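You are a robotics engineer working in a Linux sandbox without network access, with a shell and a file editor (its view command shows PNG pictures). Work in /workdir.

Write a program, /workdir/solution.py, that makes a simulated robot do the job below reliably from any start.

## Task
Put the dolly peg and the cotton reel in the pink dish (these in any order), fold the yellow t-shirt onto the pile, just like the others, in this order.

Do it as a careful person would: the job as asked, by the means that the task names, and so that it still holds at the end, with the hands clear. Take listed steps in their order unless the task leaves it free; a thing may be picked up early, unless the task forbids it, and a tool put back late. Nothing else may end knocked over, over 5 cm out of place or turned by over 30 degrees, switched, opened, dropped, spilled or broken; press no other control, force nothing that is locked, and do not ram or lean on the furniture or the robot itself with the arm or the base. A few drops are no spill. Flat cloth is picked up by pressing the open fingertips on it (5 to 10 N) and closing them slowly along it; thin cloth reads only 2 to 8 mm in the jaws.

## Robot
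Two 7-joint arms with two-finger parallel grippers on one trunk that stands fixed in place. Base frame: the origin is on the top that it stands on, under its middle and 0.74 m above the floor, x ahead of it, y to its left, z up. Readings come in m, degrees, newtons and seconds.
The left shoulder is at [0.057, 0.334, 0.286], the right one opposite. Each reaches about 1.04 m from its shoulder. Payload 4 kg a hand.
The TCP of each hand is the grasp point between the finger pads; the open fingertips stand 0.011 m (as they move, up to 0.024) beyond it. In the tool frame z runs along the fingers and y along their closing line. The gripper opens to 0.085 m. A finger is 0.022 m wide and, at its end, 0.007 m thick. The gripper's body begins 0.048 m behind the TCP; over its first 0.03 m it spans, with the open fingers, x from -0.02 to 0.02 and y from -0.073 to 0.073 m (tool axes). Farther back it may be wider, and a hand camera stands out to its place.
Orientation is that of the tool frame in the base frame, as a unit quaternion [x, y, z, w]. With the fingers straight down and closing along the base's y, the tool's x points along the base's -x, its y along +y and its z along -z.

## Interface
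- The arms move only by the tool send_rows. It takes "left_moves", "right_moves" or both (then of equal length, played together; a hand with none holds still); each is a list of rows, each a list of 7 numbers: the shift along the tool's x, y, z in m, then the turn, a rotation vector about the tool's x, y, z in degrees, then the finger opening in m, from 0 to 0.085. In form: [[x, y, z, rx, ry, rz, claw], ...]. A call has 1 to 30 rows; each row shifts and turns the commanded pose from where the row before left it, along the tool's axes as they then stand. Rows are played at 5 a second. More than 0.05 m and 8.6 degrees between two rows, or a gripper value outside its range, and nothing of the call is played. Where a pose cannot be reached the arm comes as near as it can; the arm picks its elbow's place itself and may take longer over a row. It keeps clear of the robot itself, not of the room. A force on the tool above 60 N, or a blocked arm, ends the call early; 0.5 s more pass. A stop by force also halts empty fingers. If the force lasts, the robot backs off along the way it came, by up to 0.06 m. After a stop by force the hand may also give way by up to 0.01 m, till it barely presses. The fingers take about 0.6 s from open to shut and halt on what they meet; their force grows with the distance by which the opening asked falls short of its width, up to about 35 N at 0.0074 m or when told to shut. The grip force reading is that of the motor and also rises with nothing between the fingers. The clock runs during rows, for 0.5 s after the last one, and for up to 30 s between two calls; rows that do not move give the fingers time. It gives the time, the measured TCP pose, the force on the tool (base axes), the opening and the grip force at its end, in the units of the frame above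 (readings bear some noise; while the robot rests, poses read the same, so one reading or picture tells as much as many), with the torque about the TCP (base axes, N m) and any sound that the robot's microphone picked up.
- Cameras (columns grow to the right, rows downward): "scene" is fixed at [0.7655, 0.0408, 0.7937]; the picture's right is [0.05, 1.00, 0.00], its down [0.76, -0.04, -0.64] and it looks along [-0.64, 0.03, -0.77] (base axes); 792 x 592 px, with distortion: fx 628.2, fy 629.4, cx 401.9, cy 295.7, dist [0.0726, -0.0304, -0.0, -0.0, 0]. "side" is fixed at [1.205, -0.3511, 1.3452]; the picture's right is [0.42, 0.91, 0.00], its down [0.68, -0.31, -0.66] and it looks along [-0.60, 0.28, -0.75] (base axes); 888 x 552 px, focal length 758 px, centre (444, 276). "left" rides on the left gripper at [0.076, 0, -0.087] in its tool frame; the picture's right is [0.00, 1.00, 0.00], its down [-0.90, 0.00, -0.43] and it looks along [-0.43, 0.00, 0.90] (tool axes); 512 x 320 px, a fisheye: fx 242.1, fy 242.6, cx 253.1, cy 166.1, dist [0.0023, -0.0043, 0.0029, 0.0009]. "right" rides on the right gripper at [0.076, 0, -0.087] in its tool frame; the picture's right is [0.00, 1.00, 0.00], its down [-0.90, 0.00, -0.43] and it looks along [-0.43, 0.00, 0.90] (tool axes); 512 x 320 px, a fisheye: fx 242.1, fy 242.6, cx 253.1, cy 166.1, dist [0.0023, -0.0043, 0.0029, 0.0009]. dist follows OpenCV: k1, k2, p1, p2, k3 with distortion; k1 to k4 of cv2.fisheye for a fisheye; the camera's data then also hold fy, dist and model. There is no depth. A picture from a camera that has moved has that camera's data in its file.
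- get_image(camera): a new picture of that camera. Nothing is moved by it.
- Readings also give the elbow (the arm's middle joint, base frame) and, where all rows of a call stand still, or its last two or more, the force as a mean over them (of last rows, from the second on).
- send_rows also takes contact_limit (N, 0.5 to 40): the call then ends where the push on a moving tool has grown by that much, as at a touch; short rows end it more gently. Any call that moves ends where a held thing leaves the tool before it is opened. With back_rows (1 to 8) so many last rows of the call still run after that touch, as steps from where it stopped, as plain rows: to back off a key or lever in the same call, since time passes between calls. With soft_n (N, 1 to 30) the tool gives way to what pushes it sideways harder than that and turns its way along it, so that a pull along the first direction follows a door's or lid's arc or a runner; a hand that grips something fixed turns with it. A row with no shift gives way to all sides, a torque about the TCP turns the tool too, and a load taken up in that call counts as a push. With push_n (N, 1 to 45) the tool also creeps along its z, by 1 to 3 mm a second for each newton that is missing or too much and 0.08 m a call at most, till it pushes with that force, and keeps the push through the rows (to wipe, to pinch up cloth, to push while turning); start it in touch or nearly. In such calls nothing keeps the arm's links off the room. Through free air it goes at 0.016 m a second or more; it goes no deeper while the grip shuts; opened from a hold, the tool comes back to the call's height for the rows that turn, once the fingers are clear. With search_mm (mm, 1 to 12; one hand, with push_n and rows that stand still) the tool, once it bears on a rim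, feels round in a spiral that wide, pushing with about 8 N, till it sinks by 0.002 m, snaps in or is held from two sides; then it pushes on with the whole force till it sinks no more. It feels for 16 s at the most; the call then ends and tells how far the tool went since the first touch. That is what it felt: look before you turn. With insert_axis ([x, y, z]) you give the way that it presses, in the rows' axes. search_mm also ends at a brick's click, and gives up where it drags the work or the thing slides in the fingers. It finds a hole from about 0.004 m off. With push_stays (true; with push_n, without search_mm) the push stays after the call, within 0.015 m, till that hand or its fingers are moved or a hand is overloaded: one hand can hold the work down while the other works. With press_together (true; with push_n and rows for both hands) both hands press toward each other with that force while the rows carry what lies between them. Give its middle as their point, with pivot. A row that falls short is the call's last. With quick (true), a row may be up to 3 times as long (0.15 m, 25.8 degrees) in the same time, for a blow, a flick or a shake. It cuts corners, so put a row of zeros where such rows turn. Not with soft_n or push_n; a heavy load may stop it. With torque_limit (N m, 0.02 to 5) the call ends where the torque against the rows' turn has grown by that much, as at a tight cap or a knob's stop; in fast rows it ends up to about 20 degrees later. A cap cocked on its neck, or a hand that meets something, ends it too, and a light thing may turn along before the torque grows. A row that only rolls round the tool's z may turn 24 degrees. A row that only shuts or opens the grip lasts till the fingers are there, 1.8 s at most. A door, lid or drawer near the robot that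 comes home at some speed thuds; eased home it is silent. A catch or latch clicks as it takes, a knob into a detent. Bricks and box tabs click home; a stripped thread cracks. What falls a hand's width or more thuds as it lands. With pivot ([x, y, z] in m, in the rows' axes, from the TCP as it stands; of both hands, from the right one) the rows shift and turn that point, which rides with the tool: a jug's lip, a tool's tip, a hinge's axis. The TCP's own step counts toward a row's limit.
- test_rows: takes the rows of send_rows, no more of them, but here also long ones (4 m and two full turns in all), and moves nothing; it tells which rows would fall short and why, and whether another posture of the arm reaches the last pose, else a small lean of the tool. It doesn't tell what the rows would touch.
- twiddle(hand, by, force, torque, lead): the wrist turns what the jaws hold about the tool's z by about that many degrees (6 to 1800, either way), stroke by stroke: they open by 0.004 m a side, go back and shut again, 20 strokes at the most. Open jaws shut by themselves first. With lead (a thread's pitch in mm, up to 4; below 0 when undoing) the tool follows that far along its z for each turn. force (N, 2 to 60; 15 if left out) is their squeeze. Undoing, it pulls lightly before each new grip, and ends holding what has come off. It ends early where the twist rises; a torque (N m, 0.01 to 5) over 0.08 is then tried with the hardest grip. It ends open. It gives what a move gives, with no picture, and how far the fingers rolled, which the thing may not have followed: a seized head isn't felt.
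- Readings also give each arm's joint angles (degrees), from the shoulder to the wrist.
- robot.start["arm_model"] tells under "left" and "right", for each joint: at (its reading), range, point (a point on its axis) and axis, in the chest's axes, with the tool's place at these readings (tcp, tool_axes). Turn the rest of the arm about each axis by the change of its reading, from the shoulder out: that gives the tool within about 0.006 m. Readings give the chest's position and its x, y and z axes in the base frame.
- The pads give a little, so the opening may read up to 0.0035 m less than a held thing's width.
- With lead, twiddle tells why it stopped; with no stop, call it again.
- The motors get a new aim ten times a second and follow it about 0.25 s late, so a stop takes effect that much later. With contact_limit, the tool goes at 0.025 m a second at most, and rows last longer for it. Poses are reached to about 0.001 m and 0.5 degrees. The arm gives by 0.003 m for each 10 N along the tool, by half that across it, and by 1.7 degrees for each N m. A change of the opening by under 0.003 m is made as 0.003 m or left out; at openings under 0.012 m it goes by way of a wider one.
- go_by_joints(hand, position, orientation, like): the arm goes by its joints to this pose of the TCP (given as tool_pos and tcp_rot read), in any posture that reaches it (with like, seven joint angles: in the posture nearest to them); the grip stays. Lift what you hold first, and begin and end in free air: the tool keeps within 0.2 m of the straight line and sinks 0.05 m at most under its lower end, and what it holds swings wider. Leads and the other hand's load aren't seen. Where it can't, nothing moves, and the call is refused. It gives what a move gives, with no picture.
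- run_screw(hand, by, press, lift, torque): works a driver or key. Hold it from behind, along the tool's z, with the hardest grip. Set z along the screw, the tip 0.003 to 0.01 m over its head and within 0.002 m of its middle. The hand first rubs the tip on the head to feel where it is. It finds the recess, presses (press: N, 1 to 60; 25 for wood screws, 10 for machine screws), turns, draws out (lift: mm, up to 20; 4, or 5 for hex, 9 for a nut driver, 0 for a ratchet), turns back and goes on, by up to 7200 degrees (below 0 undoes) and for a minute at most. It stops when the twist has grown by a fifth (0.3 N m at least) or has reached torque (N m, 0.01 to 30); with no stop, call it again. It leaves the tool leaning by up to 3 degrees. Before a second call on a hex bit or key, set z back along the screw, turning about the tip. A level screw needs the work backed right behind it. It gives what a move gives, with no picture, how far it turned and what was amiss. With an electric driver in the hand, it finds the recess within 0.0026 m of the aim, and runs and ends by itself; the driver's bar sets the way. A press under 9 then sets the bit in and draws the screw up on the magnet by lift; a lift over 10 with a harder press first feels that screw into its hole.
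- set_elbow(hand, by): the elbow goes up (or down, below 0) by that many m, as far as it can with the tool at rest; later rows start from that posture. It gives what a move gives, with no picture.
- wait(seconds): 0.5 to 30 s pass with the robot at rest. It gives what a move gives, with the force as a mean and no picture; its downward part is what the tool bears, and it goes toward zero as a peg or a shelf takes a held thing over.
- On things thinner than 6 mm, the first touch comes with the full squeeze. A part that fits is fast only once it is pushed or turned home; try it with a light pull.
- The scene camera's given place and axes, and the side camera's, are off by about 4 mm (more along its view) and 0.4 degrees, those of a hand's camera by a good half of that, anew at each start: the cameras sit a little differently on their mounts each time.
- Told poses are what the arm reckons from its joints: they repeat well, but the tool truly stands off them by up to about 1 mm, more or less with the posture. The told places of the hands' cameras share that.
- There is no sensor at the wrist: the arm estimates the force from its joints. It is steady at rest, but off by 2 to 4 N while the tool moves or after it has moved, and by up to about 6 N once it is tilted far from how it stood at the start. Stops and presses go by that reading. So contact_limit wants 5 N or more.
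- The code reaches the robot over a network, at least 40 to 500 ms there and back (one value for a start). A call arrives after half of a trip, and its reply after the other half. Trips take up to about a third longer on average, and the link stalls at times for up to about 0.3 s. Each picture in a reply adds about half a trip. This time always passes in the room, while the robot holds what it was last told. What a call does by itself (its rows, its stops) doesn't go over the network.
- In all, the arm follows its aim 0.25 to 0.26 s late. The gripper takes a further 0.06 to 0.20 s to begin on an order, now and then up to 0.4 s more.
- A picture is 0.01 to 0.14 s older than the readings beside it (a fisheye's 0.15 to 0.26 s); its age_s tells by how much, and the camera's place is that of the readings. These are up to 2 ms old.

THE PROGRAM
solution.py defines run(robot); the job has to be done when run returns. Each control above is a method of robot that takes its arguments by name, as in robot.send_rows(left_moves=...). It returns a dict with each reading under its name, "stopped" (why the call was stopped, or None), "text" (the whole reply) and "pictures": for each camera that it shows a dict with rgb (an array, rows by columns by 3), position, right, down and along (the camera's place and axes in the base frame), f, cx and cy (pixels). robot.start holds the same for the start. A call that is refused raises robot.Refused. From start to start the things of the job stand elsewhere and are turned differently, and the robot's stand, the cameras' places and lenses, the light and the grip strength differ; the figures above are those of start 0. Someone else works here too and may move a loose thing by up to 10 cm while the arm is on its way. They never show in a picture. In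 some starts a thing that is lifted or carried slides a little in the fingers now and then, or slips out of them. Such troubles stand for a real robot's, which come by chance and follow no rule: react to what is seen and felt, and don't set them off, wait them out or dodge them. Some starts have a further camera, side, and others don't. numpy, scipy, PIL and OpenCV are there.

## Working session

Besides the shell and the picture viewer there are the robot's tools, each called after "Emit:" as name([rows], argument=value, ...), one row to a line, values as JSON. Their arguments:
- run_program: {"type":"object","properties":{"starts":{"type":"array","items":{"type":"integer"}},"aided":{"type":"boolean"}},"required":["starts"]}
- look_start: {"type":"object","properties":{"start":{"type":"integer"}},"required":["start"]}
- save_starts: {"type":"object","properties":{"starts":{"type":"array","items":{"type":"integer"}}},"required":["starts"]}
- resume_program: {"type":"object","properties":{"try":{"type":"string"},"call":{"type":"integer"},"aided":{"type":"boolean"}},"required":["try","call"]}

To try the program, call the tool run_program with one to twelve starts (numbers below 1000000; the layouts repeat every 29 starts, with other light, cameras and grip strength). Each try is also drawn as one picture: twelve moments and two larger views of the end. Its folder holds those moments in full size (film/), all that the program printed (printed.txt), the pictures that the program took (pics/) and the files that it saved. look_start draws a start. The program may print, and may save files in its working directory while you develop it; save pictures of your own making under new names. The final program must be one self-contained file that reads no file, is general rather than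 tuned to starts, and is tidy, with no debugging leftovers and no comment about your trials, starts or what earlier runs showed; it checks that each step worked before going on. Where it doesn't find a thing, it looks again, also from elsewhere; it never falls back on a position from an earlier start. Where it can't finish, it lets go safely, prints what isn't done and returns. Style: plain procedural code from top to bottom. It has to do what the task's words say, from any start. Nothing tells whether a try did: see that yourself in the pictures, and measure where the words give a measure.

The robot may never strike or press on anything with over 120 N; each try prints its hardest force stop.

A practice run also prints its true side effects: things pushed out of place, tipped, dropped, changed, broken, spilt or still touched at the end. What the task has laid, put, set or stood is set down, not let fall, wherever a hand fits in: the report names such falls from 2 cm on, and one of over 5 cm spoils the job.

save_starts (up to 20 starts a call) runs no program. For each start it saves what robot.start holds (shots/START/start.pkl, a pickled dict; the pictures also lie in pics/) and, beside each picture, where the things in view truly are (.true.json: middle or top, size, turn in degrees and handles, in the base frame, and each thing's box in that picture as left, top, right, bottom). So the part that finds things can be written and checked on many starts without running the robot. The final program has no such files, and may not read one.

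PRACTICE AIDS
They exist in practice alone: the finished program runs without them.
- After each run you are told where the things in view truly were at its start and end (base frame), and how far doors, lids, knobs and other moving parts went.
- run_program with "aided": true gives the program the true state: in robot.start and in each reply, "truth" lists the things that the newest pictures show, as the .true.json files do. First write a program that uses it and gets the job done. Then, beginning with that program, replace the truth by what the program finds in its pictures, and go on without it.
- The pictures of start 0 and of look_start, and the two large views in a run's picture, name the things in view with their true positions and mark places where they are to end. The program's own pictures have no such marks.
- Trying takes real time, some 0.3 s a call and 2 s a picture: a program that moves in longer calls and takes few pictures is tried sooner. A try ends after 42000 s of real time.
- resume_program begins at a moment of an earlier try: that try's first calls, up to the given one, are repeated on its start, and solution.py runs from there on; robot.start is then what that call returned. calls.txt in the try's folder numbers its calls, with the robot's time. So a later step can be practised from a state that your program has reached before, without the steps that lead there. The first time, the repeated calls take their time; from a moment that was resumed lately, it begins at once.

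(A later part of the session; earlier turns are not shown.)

View /workdir/tmp/m.png

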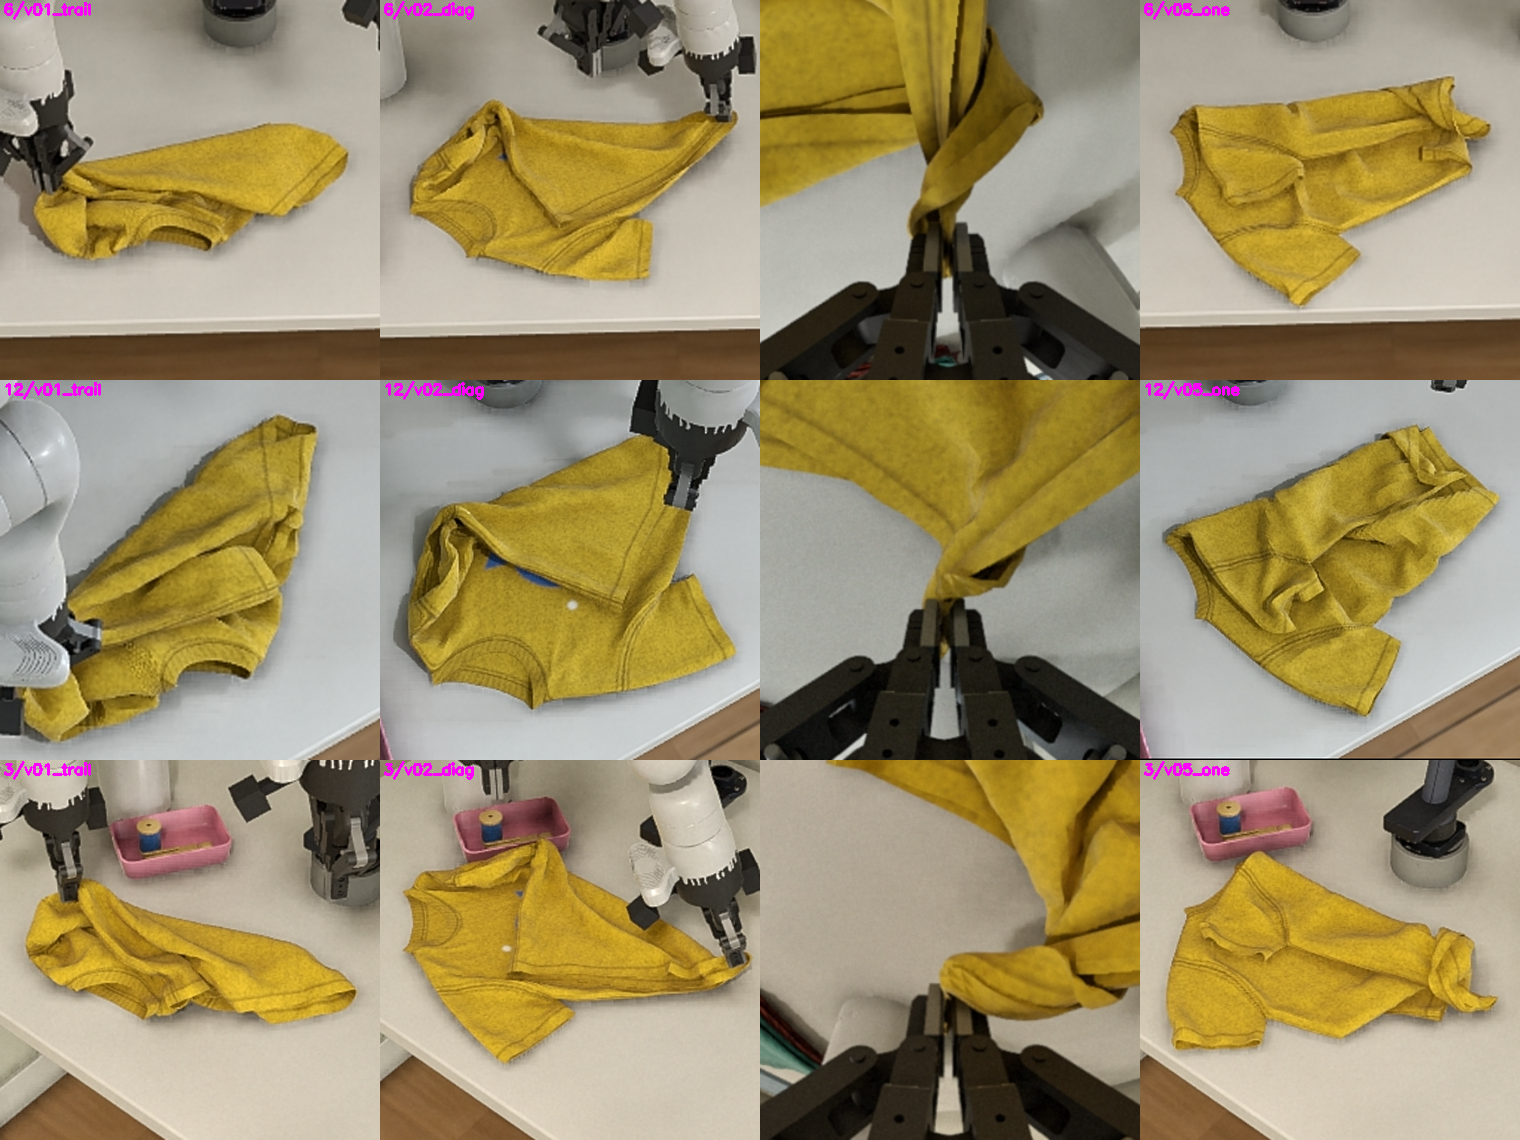

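```bash
cd /workdir; wc -l sol/*.py; cat sol/1_motion.py
```

```text
  268 sol/1_motion.py
  160 sol/2_sight.py
  337 sol/3_things.py
  311 sol/4_cloth.py
   37 sol/9_run.py
  107 sol/dev.py
   16 sol/variants.py
 1236 total
"""Put the dolly peg and the cotton reel in the dish, then fold the t-shirt onto the pile.

A hand's pose is [x, y, z, heading, lean x, lean y]: the place of the shut fingertips, the
direction of the hand's camera (the jaws close across it) and how the fingers lean from
straight down, in radians. A flat thing's frame is (origin, angle of its second axis).
"""
import cv2
import numpy as np
from scipy.spatial.transform import Rotation

HANDS = ("left", "right")
OTHER = {"left": "right", "right": "left"}
SIDE = {"left": 1.0, "right": -1.0}
SHOULDER = {"left": np.array([0.06, 0.334, 0.286]), "right": np.array([0.06, -0.334, 0.286])}
TRUNK = np.array([-0.03, 0.0])
UPPER_ARM, FOREARM, HAND, TIP = 0.4208, 0.3143, 0.334, 0.024

# Balls that stand for a hand: place in the tool frame from the fingertips, and radius.
HAND_BALLS = np.array([
    [0, 0, -0.02, 0.02], [0, 0.035, -0.08, 0.03], [0, -0.035, -0.08, 0.03],
    [0, 0, -0.14, 0.045], [0, 0, -0.2, 0.045], [0, 0, -0.27, 0.048], [0, 0, -HAND, 0.052],
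    [0.076, 0, -0.115, 0.022], [0.055, 0.02, -0.2, 0.033], [0.055, -0.02, -0.2, 0.033]])
RADII = np.r_[HAND_BALLS[:, 3], [0.046] * 4, [0.056], [0.046] * 4, [0.056], [0.047] * 4]
PITCHES = np.radians(np.arange(-52, 53, 4))

now = {}  # what is known at present: readings, grips, pictures and the things found


# ---------------------------------------------------------------- geometry

def unit(angle):
    return np.array([np.cos(angle), np.sin(angle)])


def bearing(vector):
    return np.arctan2(vector[1], vector[0])


def wrap(angle, period=2 * np.pi):
    return (angle + period / 2) % period - period / 2


def place(frame, points):
    """Base coordinates of points given across and along a flat thing."""
    origin, angle = frame
    return origin + np.asarray(points) @ np.array([unit(angle - np.pi / 2), unit(angle)])


def local(frame, points):
    origin, angle = frame
    return (np.asarray(points) - origin) @ np.array([unit(angle - np.pi / 2), unit(angle)]).T


def rectangle(size):
    return np.array([[1, 1], [1, -1], [-1, -1], [-1, 1]]) * np.array(size) / 2


def gap_to(frame, size, points):
    """How far points lie outside a rectangle (below zero inside it)."""
    out = np.abs(local(frame, points)) - np.array(size) / 2
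    return np.linalg.norm(np.maximum(out, 0), axis=-1) + np.minimum(out.max(axis=-1), 0)


# ---------------------------------------------------------------- the arms

def rotation(poses):
    poses = np.atleast_2d(poses)
    zero = np.zeros(len(poses))
    lean = Rotation.from_rotvec(np.c_[poses[:, 5], -poses[:, 4], zero])
    return lean * Rotation.from_quat(np.c_[np.cos(poses[:, 3] / 2), np.sin(poses[:, 3] / 2), zero, zero])


def note(reply):
    """Keep the readings of a reply, with each hand's pose in this program's terms."""
    now["reply"] = reply
    for hand in HANDS:
        turn = Rotation.from_quat(reply[hand + "_tcp_rot"])
        axis = turn.apply([0, 0, 1])
        tip = np.array(reply[hand + "_tool_pos"]) + TIP * axis
        lean = np.arccos(np.clip(-axis[2], -1, 1)) * unit(bearing(axis))
        camera = (Rotation.from_rotvec([-lean[1], lean[0], 0]) * turn).apply([1, 0, 0])
        outward = bearing(tip - HAND * axis - SHOULDER[hand])
        now[hand] = np.r_[tip, outward + wrap(bearing(camera) - outward), lean]
    return reply


def skeleton(hand, poses):
    """Centres of the balls that stand for an arm with its elbow up, for each pose."""
    poses = np.atleast_2d(poses)
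    axes = rotation(poses).as_matrix()
    balls = poses[:, None, :3] + np.einsum("nij,kj->nki", axes, HAND_BALLS[:, :3])
    shoulder, wrist = SHOULDER[hand], balls[:, 6]
    span = wrist - shoulder
    flat, far = np.linalg.norm(span[:, :2], axis=1) + 1e-9, np.linalg.norm(span, axis=1)
    opening = (UPPER_ARM ** 2 + far ** 2 - FOREARM ** 2) / (2 * UPPER_ARM * far)
    rise = np.arctan2(span[:, 2], flat) + np.arccos(np.clip(opening, -1, 1))
    elbow = shoulder + UPPER_ARM * np.c_[span[:, :2] * (np.cos(rise) / flat)[:, None], np.sin(rise)]
    share = np.arange(1, 6)[None, :, None] / 5
    column = shoulder * np.c_[np.ones((4, 2)), [0.75, 0.5, 0.25, 0.05]]
    return np.concatenate([balls, wrist[:, None] + (elbow - wrist)[:, None] * share,
                           elbow[:, None] + (shoulder - elbow)[:, None] * share,
                           np.broadcast_to(column, (len(poses), 4, 3))], axis=1)


def strain(hand, poses, other_pose=None):
    """Cost of poses for nearing a joint limit, the robot, the table or a wall; 1 is tight."""
    poses = np.atleast_2d(poses)
    balls = skeleton(hand, poses)
    wrist, elbow = balls[:, 6], balls[:, 14]
    span = wrist - SHOULDER[hand]
    far = np.linalg.norm(span, axis=1)
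    forearm, (camera, _, fingers) = (wrist - elbow) / FOREARM, rotation(poses).as_matrix().transpose(2, 0, 1)
    bend = np.arccos(np.clip(np.sum(forearm * fingers, axis=1), -1, 1))
    outward = np.arctan2(span[:, 1], span[:, 0])
    droop = np.sum(np.cross(forearm, fingers)[:, :2] * unit(outward + np.pi / 2).T, axis=1)
    twist = np.arctan2(np.sum(np.cross(camera, forearm) * fingers, axis=1), np.sum(camera * forearm, axis=1))
    roll = poses[:, 3] - outward
    roll += wrap(twist - roll) * np.clip(droop / 0.3, 0, 1)
    excess = [(far - 0.70) / 0.022, (0.29 - far) / 0.025, (bend - 1.85) / 0.14, (0.25 - droop) / 0.4,
              (0.16 - np.linalg.norm(span[:, :2], axis=1)) / 0.06, (np.abs(roll) - 2.5) / 0.4]
    cost = sum(np.maximum(term, 0) ** 2 for term in excess)

    def crowding(gaps, wanted):
        return np.maximum(1 - gaps.reshape(len(poses), -1).min(axis=1) / wanted, 0) ** 2

    def between(mine, fixed, radii):
        squares = (mine ** 2).sum(-1)[..., None] + (fixed ** 2).sum(-1) - 2 * mine @ fixed.T
        return np.sqrt(np.maximum(squares, 0)) - RADII[:mine.shape[1], None] - radii

    moving, radii = balls[:, :19], RADII[:19]
    others = skeleton(OTHER[hand], now[OTHER[hand]] if other_pose is None else other_pose)[0]
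    cost += 3 * crowding(between(moving, others, RADII), 0.05)
    cost += 3 * crowding(between(balls[:, :10], balls[0, 19:], RADII[19:]), 0.035)
    cost += 3 * crowding(np.linalg.norm(moving[..., :2] - TRUNK, axis=2) - radii - 0.035, 0.04)
    cost += 3 * crowding(moving[:, 1:, 2] - radii[1:], 0.025)
    low, high = now["room"]
    inside = np.minimum(moving[..., :2] - low, high - moving[..., :2]).min(axis=2)
    return cost + 3 * crowding(inside - radii, 0.03)


def easiest(hand, poses, other_pose=None, extra=0.0):
    """The least strained of some poses, upright ones first, and its cost."""
    poses = np.asarray(poses)
    cost = strain(hand, poses, other_pose) + 0.6 * (poses[:, 4:] ** 2).sum(axis=1) + extra
    return poses[np.argmin(cost)].copy(), cost.min()


def level_poses(point, headings, pitches=PITCHES):
    """Poses at a point that keep both fingertips equally high, either way round."""
    return np.array([[*point, heading, *(pitch * unit(heading))]
                     for given in headings for heading in wrap(given, np.pi) + np.pi * np.array([-1, 0, 1])
                     for pitch in pitches])


def relax(hand, pose, before, other_pose):
    """The pose with the lean, not far from the one before, that eases the arm most."""
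    steps = np.radians([-27, -19, -12, -7, -3, 0, 3, 7, 12, 19, 27])
    change = np.stack(np.meshgrid(steps, steps), axis=-1).reshape(-1, 2)
    poses = np.c_[np.tile(pose[:4], (len(change), 1)), before[4:6] + change]
    return easiest(hand, poses, other_pose, 0.6 * (change ** 2).sum(axis=1))[0]


def plan(ways, start=None):
    """Poses and openings, close together, along the hands' ways.

    A way is a list of (target, opening). A target is [x, y, z], with a heading, or with a
    heading and a lean; None keeps the pose or the opening.
    """
    last = {hand: np.r_[(start or now)[hand], now["grip"][hand]] for hand in HANDS}
    track = [dict(last)]
    for leg in zip(*ways.values()):
        begin, goal, given = dict(last), {}, {}
        for hand, (target, opening) in zip(ways, leg):
            target = last[hand][:6] if target is None else np.asarray(target, float)
            goal[hand] = np.r_[target, last[hand][len(target):6], last[hand][6] if opening is None else opening]
            given[hand] = len(target) == 6
        parts = max(max(np.linalg.norm(goal[hand][:3] - begin[hand][:3]) / 0.08,
                        abs(goal[hand][3] - begin[hand][3]) / 0.5, 1) for hand in ways)
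        for share in np.linspace(0, 1, int(np.ceil(parts)) + 1)[1:]:
            ahead = {hand: begin[hand] + share * (goal[hand] - begin[hand]) for hand in ways}
            for hand in ways:
                pose = ahead[hand][:6]
                if not given[hand]:
                    pose = relax(hand, pose, last[hand], last[OTHER[hand]][:6])
                elif share < 1 and strain(hand, pose, last[OTHER[hand]][:6])[0] > 0.6:
                    pose = relax(hand, pose, pose, last[OTHER[hand]][:6])
                last[hand] = np.r_[pose, goal[hand][6]]
            track.append(dict(last))
    return {hand: np.array([step[hand] for step in track]) for hand in ways}


def in_rows(tracks, pace):
    """The tracks in steps that fit a row, and the rows for these steps."""
    rows_needed = 0
    for track in tracks.values():
        turns = rotation(track)
        tcp = track[:, :3] - TIP * turns.apply([0, 0, 1])
        rows_needed = np.maximum(rows_needed, np.maximum(
            np.linalg.norm(np.diff(tcp, axis=0), axis=1) / pace, (turns[:-1].inv() * turns[1:]).magnitude() / 0.135))
    clock = np.r_[0, np.cumsum(rows_needed + 1e-3)]
    ticks = np.linspace(0, clock[-1], int(np.ceil(clock[-1])) + 1)
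    steps, rows = {}, {}
    for hand, track in tracks.items():
        poses = np.array([np.interp(ticks, clock, column) for column in track[:, :6].T]).T
        steps[hand] = np.c_[poses, track[np.minimum(np.searchsorted(clock, ticks), len(track) - 1), 6]]
        turns = rotation(poses)
        shifts = turns[:-1].inv().apply(np.diff(poses[:, :3] - TIP * turns.apply([0, 0, 1]), axis=0))
        rows[hand] = np.c_[shifts, np.degrees((turns[:-1].inv() * turns[1:]).as_rotvec()), steps[hand][1:, 6]]
    return steps, rows


def move(robot, ways, pace=0.045, **options):
    """Play the ways of one or both hands, passing over steps out of reach; true if they got to their ends."""
    tracks = plan(ways)
    for _ in range(8):
        steps, rows = in_rows(tracks, pace)
        reply = note(robot.send_rows(**{hand + "_moves": rows[hand][:30].tolist() for hand in ways}, **options))
        misses = sum(np.linalg.norm((steps[hand][1:31, :6] - now[hand]) * [1, 1, 1, 0.05, 0.05, 0.05], axis=1)
                     for hand in ways)
        short = misses[-1] > 0.012 * len(ways)
        reached = 1 + np.argmin(misses) if short else len(misses)
        for hand in ways:
            now["grip"][hand] = steps[hand][reached, 6]
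        last = len(steps[hand]) - 1
        if reply["stopped"] or reached == last:
            return not reply["stopped"] and not short
        tracks = {hand: np.vstack([np.r_[now[hand], now["grip"][hand]], steps[hand][min(reached + 1 + 3 * short, last):]])
                  for hand in ways}
    return False


def set_grip(robot, openings, **options):
    """Stand still and take each hand through its list of openings."""
    rows = {hand + "_moves": [[0, 0, 0, 0, 0, 0, float(width)] for width in widths]
            for hand, widths in openings.items()}
    for hand, widths in openings.items():
        now["grip"][hand] = widths[-1]
    return not note(robot.send_rows(**rows, **options))["stopped"]


def width_in(hand):
    return now["reply"][hand + "_opening"]


def raised(pose, by):
    return np.asarray(pose, float) + np.r_[0, 0, by, np.zeros(len(pose) - 3)]


def at_height(pose, height):
    return raised(pose, height - pose[2])


def rest_pose(hand):
    return np.array([0.38, SIDE[hand] * 0.26, 0.36, 0.0, 0.0, 0.0])


def stand_up(robot, hand):
    """Bring a free hand to its rest pose, with the elbow up and the camera outward."""
    pose = rest_pose(hand)
    note(robot.go_by_joints(hand=hand, position=raised(pose, TIP)[:3].tolist(),
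                            orientation=rotation(pose).as_quat()[0].tolist(),
                            like=[SIDE[hand] * 13, 0, 0, 95, 0, 85, -SIDE[hand] * 13]))


def wound_up(hand):
    """Whether the wrist of a hand that points down has rolled over."""
    angles = now["reply"][hand + "_joint angles"]
    return abs(angles[4]) > 90 or angles[5] < 0
```

```bash
cd /workdir; cat sol/4_cloth.py
```

```text
# ---------------------------------------------------------------- handling cloth

PINCH = 0.04  # opening with which the fingertips are pressed on the cloth


def settle(choices):
    """For each hand the least strained of its poses, given the other's; and their cost."""
    poses = {hand: easiest(hand, choices[hand], rest_pose(OTHER[hand]) + [0, 0, 9, 0, 0, 0])[0] for hand in choices}
    costs = {}
    for hand in [*choices] * 2:
        poses[hand], costs[hand] = easiest(hand, choices[hand], poses.get(OTHER[hand]))
    return poses, sum(costs.values())


def plan_pair(spots, headings, routes, orders=(HANDS, HANDS[::-1])):
    """Poses for both hands to pinch two spots, and their ways from there.

    Of the headings the first is preferred. A route lists places, each with the hand's turn by then.
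    """
    starts = []
    for hands in orders:
        for rank, given in enumerate(headings):
            options = []
            for hand, spot, route in zip(hands, spots, routes):
                outward = bearing(spot[:2] - SHOULDER[hand][:2])
                first = outward + wrap(given - outward, np.pi)
                options.append([first, first - np.pi * np.sign(first - outward)])
            for pair in [(a, b) for a in options[0] for b in options[1]]:
                takes, cost = settle({hand: np.array([[*spot, heading, *(pitch * unit(heading))] for pitch in PITCHES])
                                      for hand, spot, heading in zip(hands, spots, pair)})
                rolls = sum((takes[hand][3] - now[hand][3]) ** 2 for hand in hands)
                ways = {hand: np.array(route) + [0, 0, 0, takes[hand][3]] for hand, route in zip(hands, routes)}
                starts.append((cost + 0.02 * rolls + V["prefer"] * rank, takes, ways))
    best = (np.inf,)
    for cost, takes, ways in sorted(starts, key=lambda entry: entry[0]):
        if cost < best[0]:
            tracks = plan({hand: [(target, None) for target in way] for hand, way in ways.items()}, takes)
            cost += max(sum(strain(hand, tracks[hand][k, :6], tracks[OTHER[hand]][k, :6])[0] for hand in HANDS)
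                        for k in range(len(tracks["left"])))
            cost += 0.3 * sum((tracks[hand][-1, 4:6] ** 2).sum() for hand in HANDS)
            best = min(best, (cost, takes, ways), key=lambda entry: entry[0])
    log('pair %.2f' % best[0], *[f'{h} {best[1][h]} -> {best[2][h][-1]}' for h in best[1]])
    return best[1:]


def backed(pose, height):
    """A pose drawn back along its fingers to a height."""
    axis = rotation(pose).apply([0, 0, 1])[0]
    return np.r_[pose[:3] + axis * (height - pose[2]) / axis[2], pose[3:]]


def holding(hands):
    return all(width_in(hand) > 0.002 for hand in hands)


def pinch(robot, poses, above=0.08):
    """Press the open fingertips on the cloth and shut them; true if every hand has some."""
    ways = {hand: [(backed(pose, above), PINCH), (backed(pose, pose[2] + 0.011 * np.linalg.norm(pose[4:])), PINCH)]
            for hand, pose in poses.items()}
    move(robot, ways)
    set_grip(robot, {hand: [PINCH, 0.75 * PINCH, 0.5 * PINCH, 0.0] for hand in poses}, push_n=8)
    return holding(poses)


def let_go(robot, hands):
    """Open the fingers where they are and draw them back."""
    set_grip(robot, {hand: [0.03] for hand in hands})
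    clear = {hand: backed(now[hand], now[hand][2] + 0.04) for hand in hands}
    move(robot, {hand: [(pose, None), (raised(pose, 0.07), None)] for hand, pose in clear.items()})


def carry(robot, ways, pace=0.045):
    """Take held cloth along ways of bare targets; true if it is still held at their ends."""
    held = [hand for hand in ways if holding([hand])]
    move(robot, {hand: [(target, None) for target in way] for hand, way in ways.items()}, pace)
    return not now["reply"]["stopped"] and holding(held)


def cloth_in(picture, centre, height=0.005):
    """The view from above around a centre and the shirt's mask in it."""
    low, high = now["table"]
    now["table"] = (low - 0.02, high + 0.02)
    view = from_above(picture, centre, 0.42, height, 0.002)
    now["table"] = (low, high)
    parts = blobs(view, grown(view, grown(view, coloured(view, "yellow"), -0.004), 0.004), 0.004)
    return view, sum(parts, np.zeros_like(view["known"])) > 0


def corner_of(view, mask, direction, inset):
    """A spot just inside the mask's farthest point in a direction, and the corner's direction."""
    points = view["xy"][mask]
    tip = points[np.argmax(points @ direction)]
    outward = bearing(tip - points[np.linalg.norm(points - tip, axis=1) < 0.045].mean(axis=0))
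    return tip - inset * unit(outward), outward


def notch_of(view, mask):
    """A spot just inside the deepest notch of a heap, where its layers part."""
    outline = max(cv2.findContours(mask.astype(np.uint8), cv2.RETR_EXTERNAL, cv2.CHAIN_APPROX_NONE)[0], key=len)
    hull = cv2.convexHull(outline)
    column, row = max(outline[:, 0], key=lambda point: cv2.pointPolygonTest(hull, point.astype(float), True))
    outward = bearing(view["xy"][row, column] - view["xy"][mask].mean(axis=0))
    return view["xy"][row, column] - V["notch"] * unit(outward), outward


# ---------------------------------------------------------------- spreading the shirt

# Half the flat shirt, across from its middle and down from its shoulders.
HALF = np.array([(0, 0.018), (0.05, 0), (0.146, 0.022), (0.255, 0.076), (0.215, 0.166), (0.15, 0.14), (0.15, 0.42)])
SLEEVE_GRIP, HEM_GRIP = np.array([0.238, 0.083]), np.array([0.137, 0.404])
FOLD = 0.083  # the side folds lie this far from the middle


def choose_work_place():
    """Keep where the shirt's middle will lie, and the side on which the pile is."""
    low, high = now["table"]
    side = np.sign(now["pile"][0][1] - (low[1] + high[1]) / 2)
    edge = (side * place(now["pile"], rectangle(PILE_SIZE))[:, 1]).min()
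    now["side"], now["work"] = side, np.array([min(high[0], 0.55) - 0.235, side * min(0, edge - 0.27)])


def draw_out(robot, first, second):
    """Hang the shirt from one hand, trail it over the table and give the other its far corner."""
    side, (x, y) = now["side"], now["work"]
    frame = find(robot, "shirt")
    if frame is None:
        return False
    spot, outward = notch_of(*cloth_in(now["latest"], frame[0], 0.025))
    aside = np.r_[0.38, side * max(0.26, side * spot[1] + 0.33, side * y + 0.55), 0.36, 0, 0, 0]
    pose, _ = easiest(first, level_poses([*spot, 0.018], outward + np.radians([-30, -15, 0, 15, 30]) + V["turn1"]), aside)
    move(robot, {first: [(at_height(now[first], max(now[first][2], 0.2)), None)], second: [(aside, None)]})
    if not pinch(robot, {first: pose}, 0.12):
        return False
    start, end = [x + 0.08, y + side * 0.21], [x + 0.08, y - side * 0.22]
    middle = 0.6 * spot + 0.4 * np.array(start)
    if not carry(robot, {first: [[*spot, 0.15], [*middle, 0.42], [*start, 0.56], [*start, 0.44], [*end, 0.05]]}):
        return False
    view, mask = cloth_in(look_at(robot, second, np.array([x + 0.08, y + side * 0.16]), 0.36), now["work"], 0.01)
    show(robot, 'trail', view, mask)
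    if not mask.any():
        return False
    points = view["xy"][mask]
    farthest = points[np.argmax(np.linalg.norm(points - now[first][:2], axis=1))]
    spot, outward = corner_of(view, mask, unit(bearing(farthest - now[first][:2])), 0.017)
    pose, _ = easiest(second, level_poses([*spot, 0.008], outward + np.radians([-20, 0, 20])))
    return pinch(robot, {second: pose})


def find_sleeve(robot, first, second):
    """Lay the shirt down between the hands and take the sleeve that falls out at the far side."""
    side, (x, y) = now["side"], now["work"]
    span = min(np.linalg.norm(now[first][:3] - now[second][:3]) - 0.02, 0.46)
    ways = {}
    for hand, sign in ((first, -side), (second, side)):
        across = y + sign * span / 2
        ways[hand] = [[now[hand][0], across, 0.1], [x + 0.2, across, 0.42], [x + 0.2, across, 0.3], [x - 0.07, across, 0.035]]
    if not carry(robot, ways):
        return False
    let_go(robot, [first])
    view, mask = cloth_in(look_at(robot, first, np.array([x + 0.12, y - side * 0.02]), 0.42), now["work"])
    show(robot, 'diag', view, mask)
    if not mask.any():
        return False
    spot, outward = corner_of(view, mask, unit(side * 0.45), 0.018)
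    pose, _ = easiest(first, level_poses([*spot, 0.008], outward + np.radians([70, 90, 110]) + V["turn3"]))
    return pinch(robot, {first: pose})


def lay_flat(robot, sleeve, hem):
    """Hang the shirt by a sleeve and the hem corner below it and draw it onto the table."""
    x, y = now["work"]
    out = min(now["table"][1][0] + V["over"], now["room"][1][0] - 0.09)
    apart = SIDE[sleeve] * V["span"] / 2
    near = y - SIDE[sleeve] * 0.032
    ys = {sleeve: near + apart, hem: near - apart}
    drop = {sleeve: 0.0, hem: V["drop"]}
    low = 0.5 if out < now["table"][1][0] + 0.05 else V["low"]
    ways = {hand: [at_height(now[hand][:3], 0.1), [x + 0.1, ys[hand], 0.56 - drop[hand]], [out, ys[hand], 0.56 - drop[hand]],
                   [out, ys[hand], low - drop[hand]]] for hand in HANDS}
    if not carry(robot, ways):
        return False
    show(robot, 'hang')
    ways = {sleeve: [[x - 0.155, ys[sleeve], 0.17], [x - FOLD - 0.01, ys[sleeve], 0.145]],
            hem: [[x - 0.125, ys[hem], 0.04], [x - FOLD - 0.01, ys[hem], 0.05]]}
    return carry(robot, ways)


# ---------------------------------------------------------------- folding

def fold_near_side(robot, sleeve, hem):
    """Lay the side that the hands hold over the shirt's back."""
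    x = now["work"][0]
    ways = {hand: [[x + grip[0] - 2 * FOLD, now[hand][1], 0.015]] for hand, grip in ((sleeve, SLEEVE_GRIP), (hem, HEM_GRIP))}
    done = carry(robot, ways, 0.03)
    let_go(robot, HANDS)
    return done


def look_over(robot, centre, height):
    """The shirt's mask from above, with both hands free."""
    hand = nearest_hand(centre)
    aside = rest_pose(OTHER[hand])
    aside[1] = SIDE[OTHER[hand]] * max(0.26, SIDE[OTHER[hand]] * centre[1] + 0.38)
    ways = {hand: [(look_pose(hand, centre, height, aside)[0], 0.0)], OTHER[hand]: [(aside, 0.0)]}
    move(robot, ways)
    if any(wound_up(name) for name in HANDS):
        rest(robot, HANDS)
        for name in filter(wound_up, HANDS):
            stand_up(robot, name)
        move(robot, ways)
    return cloth_in(take_picture(robot, hand), centre)


def fit_outline(view, mask, outline, angle):
    frame, _ = match(view, mask, outline, angle + np.radians(np.arange(-30, 31, 6)))
    return match(view, mask, outline, frame[1] + np.radians(np.arange(-4, 4.1, 1)))


def fold_far_side(robot, sleeve, hem):
    """Take the far sleeve and hem corner, draw the shirt outward and lay them over its back."""
    view, mask = look_over(robot, now["work"] + [0.07, 0], 0.52)
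    far = -SIDE[sleeve]
    outline = np.r_[HALF, [(-FOLD, 0.42), (-FOLD, 0.008), (-0.05, 0)]] * [far, 1]
    frame, fit = fit_outline(view, mask, outline, far * np.pi / 2)
    show(robot, 'one %.2f' % fit, view, mask, place(frame, outline))
    spots = []
    for grip, direction in ((SLEEVE_GRIP, (0.94, -0.34)), (HEM_GRIP, (0.707, 0.707))):
        close = mask & (np.linalg.norm(view["xy"] - place(frame, grip * [far, 1]), axis=-1) < 0.09)
        if not close.any():
            return False
        spots.append(corner_of(view, close, place((0, frame[1]), np.array(direction) * [far, 1]), 0.018)[0])
    shifted = (frame[0] + [V["shift"], 0], frame[1])
    routes = [[[*spot, 0.02, 0], [*place(shifted, [far * (across - 0.008), along]), 0.02, 0],
               [*place(shifted, [far * (FOLD + 0.005), along]), 0.9 * (across - FOLD) + 0.005, 0],
               [*place(shifted, [far * (2 * FOLD - across), along]), 0.018, 0]]
              for spot, (across, along) in zip(spots, (SLEEVE_GRIP, HEM_GRIP))]
    takes, ways = plan_pair([np.r_[spot, 0.008] for spot in spots], [frame[1]], routes, [(sleeve, hem)])
    if not pinch(robot, takes):
        return False
    done = carry(robot, ways, 0.035)
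    let_go(robot, HANDS)
    now["shirt"] = shifted
    return done


def end_spots(box, points, width, inset, depth):
    """Two spots (across, along) near the corners at the start of a flat thing's second axis."""
    inside = local(box, points)
    end = inside[inside[:, 1] < inside[:, 1].min() + 0.06]
    sides = np.percentile(end[:, 0], [1, 99]).mean() + np.array([-1, 1]) * (width / 2 - inset)
    return np.array([[across, end[np.abs(end[:, 0] - across) < 0.012, 1].min(initial=-0.05) + depth] for across in sides])


def fold_in_half(robot):
    """Lay one end of the shirt on the other."""
    view, mask = look_over(robot, place(now["shirt"], [0, 0.21]), 0.5)
    if not mask.any():
        return False
    box, size = box_of(view["xy"][mask])
    box = same_way(box, (0, now["shirt"][1] + np.pi * V["hemover"]))
    show(robot, 'strip %.3f %.3f' % tuple(size), view, mask, place(box, rectangle(size)))
    spots = end_spots(box, view["xy"][mask], 2 * FOLD + 0.008, V["hemin"], 0.016)
    routes = []
    for spot in spots:
        end = np.array([spot[0] - spots[:, 0].mean(), size[1] / 2 - 0.025])
        routes.append([[*place(box, spot + share * (end - spot)), height, 0]
                       for share, height in ((0, 0.025), (0.25, 0.125), (0.5, 0.175), (0.75, 0.125), (1, 0.025))])
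    takes, ways = plan_pair([np.r_[place(box, spot), 0.012] for spot in spots], box[1] + V["turnh"] + np.array([0, np.pi / 2]), routes)
    if not pinch(robot, takes):
        return False
    done = carry(robot, ways, 0.035)
    let_go(robot, HANDS)
    now["shirt"] = (place(box, [0, size[1] / 2]), box[1] + np.pi)
    return done


def put_on_pile(robot):
    """Hang the folded shirt from one end and lay it on the pile with its collar on top."""
    view, mask = look_over(robot, place(now["shirt"], [0, 0.1]), 0.42)
    if not mask.any():
        return False
    box, fit = fit_outline(view, mask, rectangle((0.175, 0.215)), now["shirt"][1])
    pile = now["pile"]
    box, pile = (box[0], box[1] + np.pi * V["byfold"]), (pile[0], pile[1] + np.pi * V["byfold"])
    low, high = np.percentile(local(box, view["xy"][mask]), [1, 99], axis=0)
    show(robot, 'packet %.3f %.3f' % tuple(high - low), view, mask, place(box, rectangle((0.175, 0.215))))
    spots = end_spots(box, view["xy"][mask], min(high[0] - low[0], 0.19), V["endin"], V["enddeep"])
    middle = np.array([spots[:, 0].mean(), (low[1] + high[1]) / 2])
    turn = wrap(pile[1] + np.pi * V["hemover"] - box[1])
    length = high[1] - spots[:, 1].mean()
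    top = PILE_TOP + length + 0.05
    begin, finish = place(box, spots.mean(axis=0) + [0, 0.08]), place(pile, [0, high[1] - middle[1] - 0.01])
    routes = []
    for spot in spots:
        route = [[*place(box, spot), 0.04, 0]]
        for share in (0, 0.25, 0.5, 0.75, 1):
            frame = (begin + share * (finish - begin), box[1] + share * turn)
            route.append([*place(frame, spot - spots.mean(axis=0)), top, share * turn])
        end = (spot - middle) * [1 - 2 * V["hemover"], 1]
        routes.append(route + [[*route[-1][:2], top - 0.04, turn], [*place(pile, end), PILE_TOP + 0.02, turn]])
    takes, ways = plan_pair([np.r_[place(box, spot), 0.02] for spot in spots], box[1] + V["turnp"] + np.array([0, np.pi / 2]), routes)
    if not pinch(robot, takes):
        return False
    if not carry(robot, {hand: way[:-2] for hand, way in ways.items()}, 0.04):
        return False
    show(robot, 'over')
    done = carry(robot, {hand: way[-2:] for hand, way in ways.items()}, 0.025)
    let_go(robot, HANDS)
    return done
```

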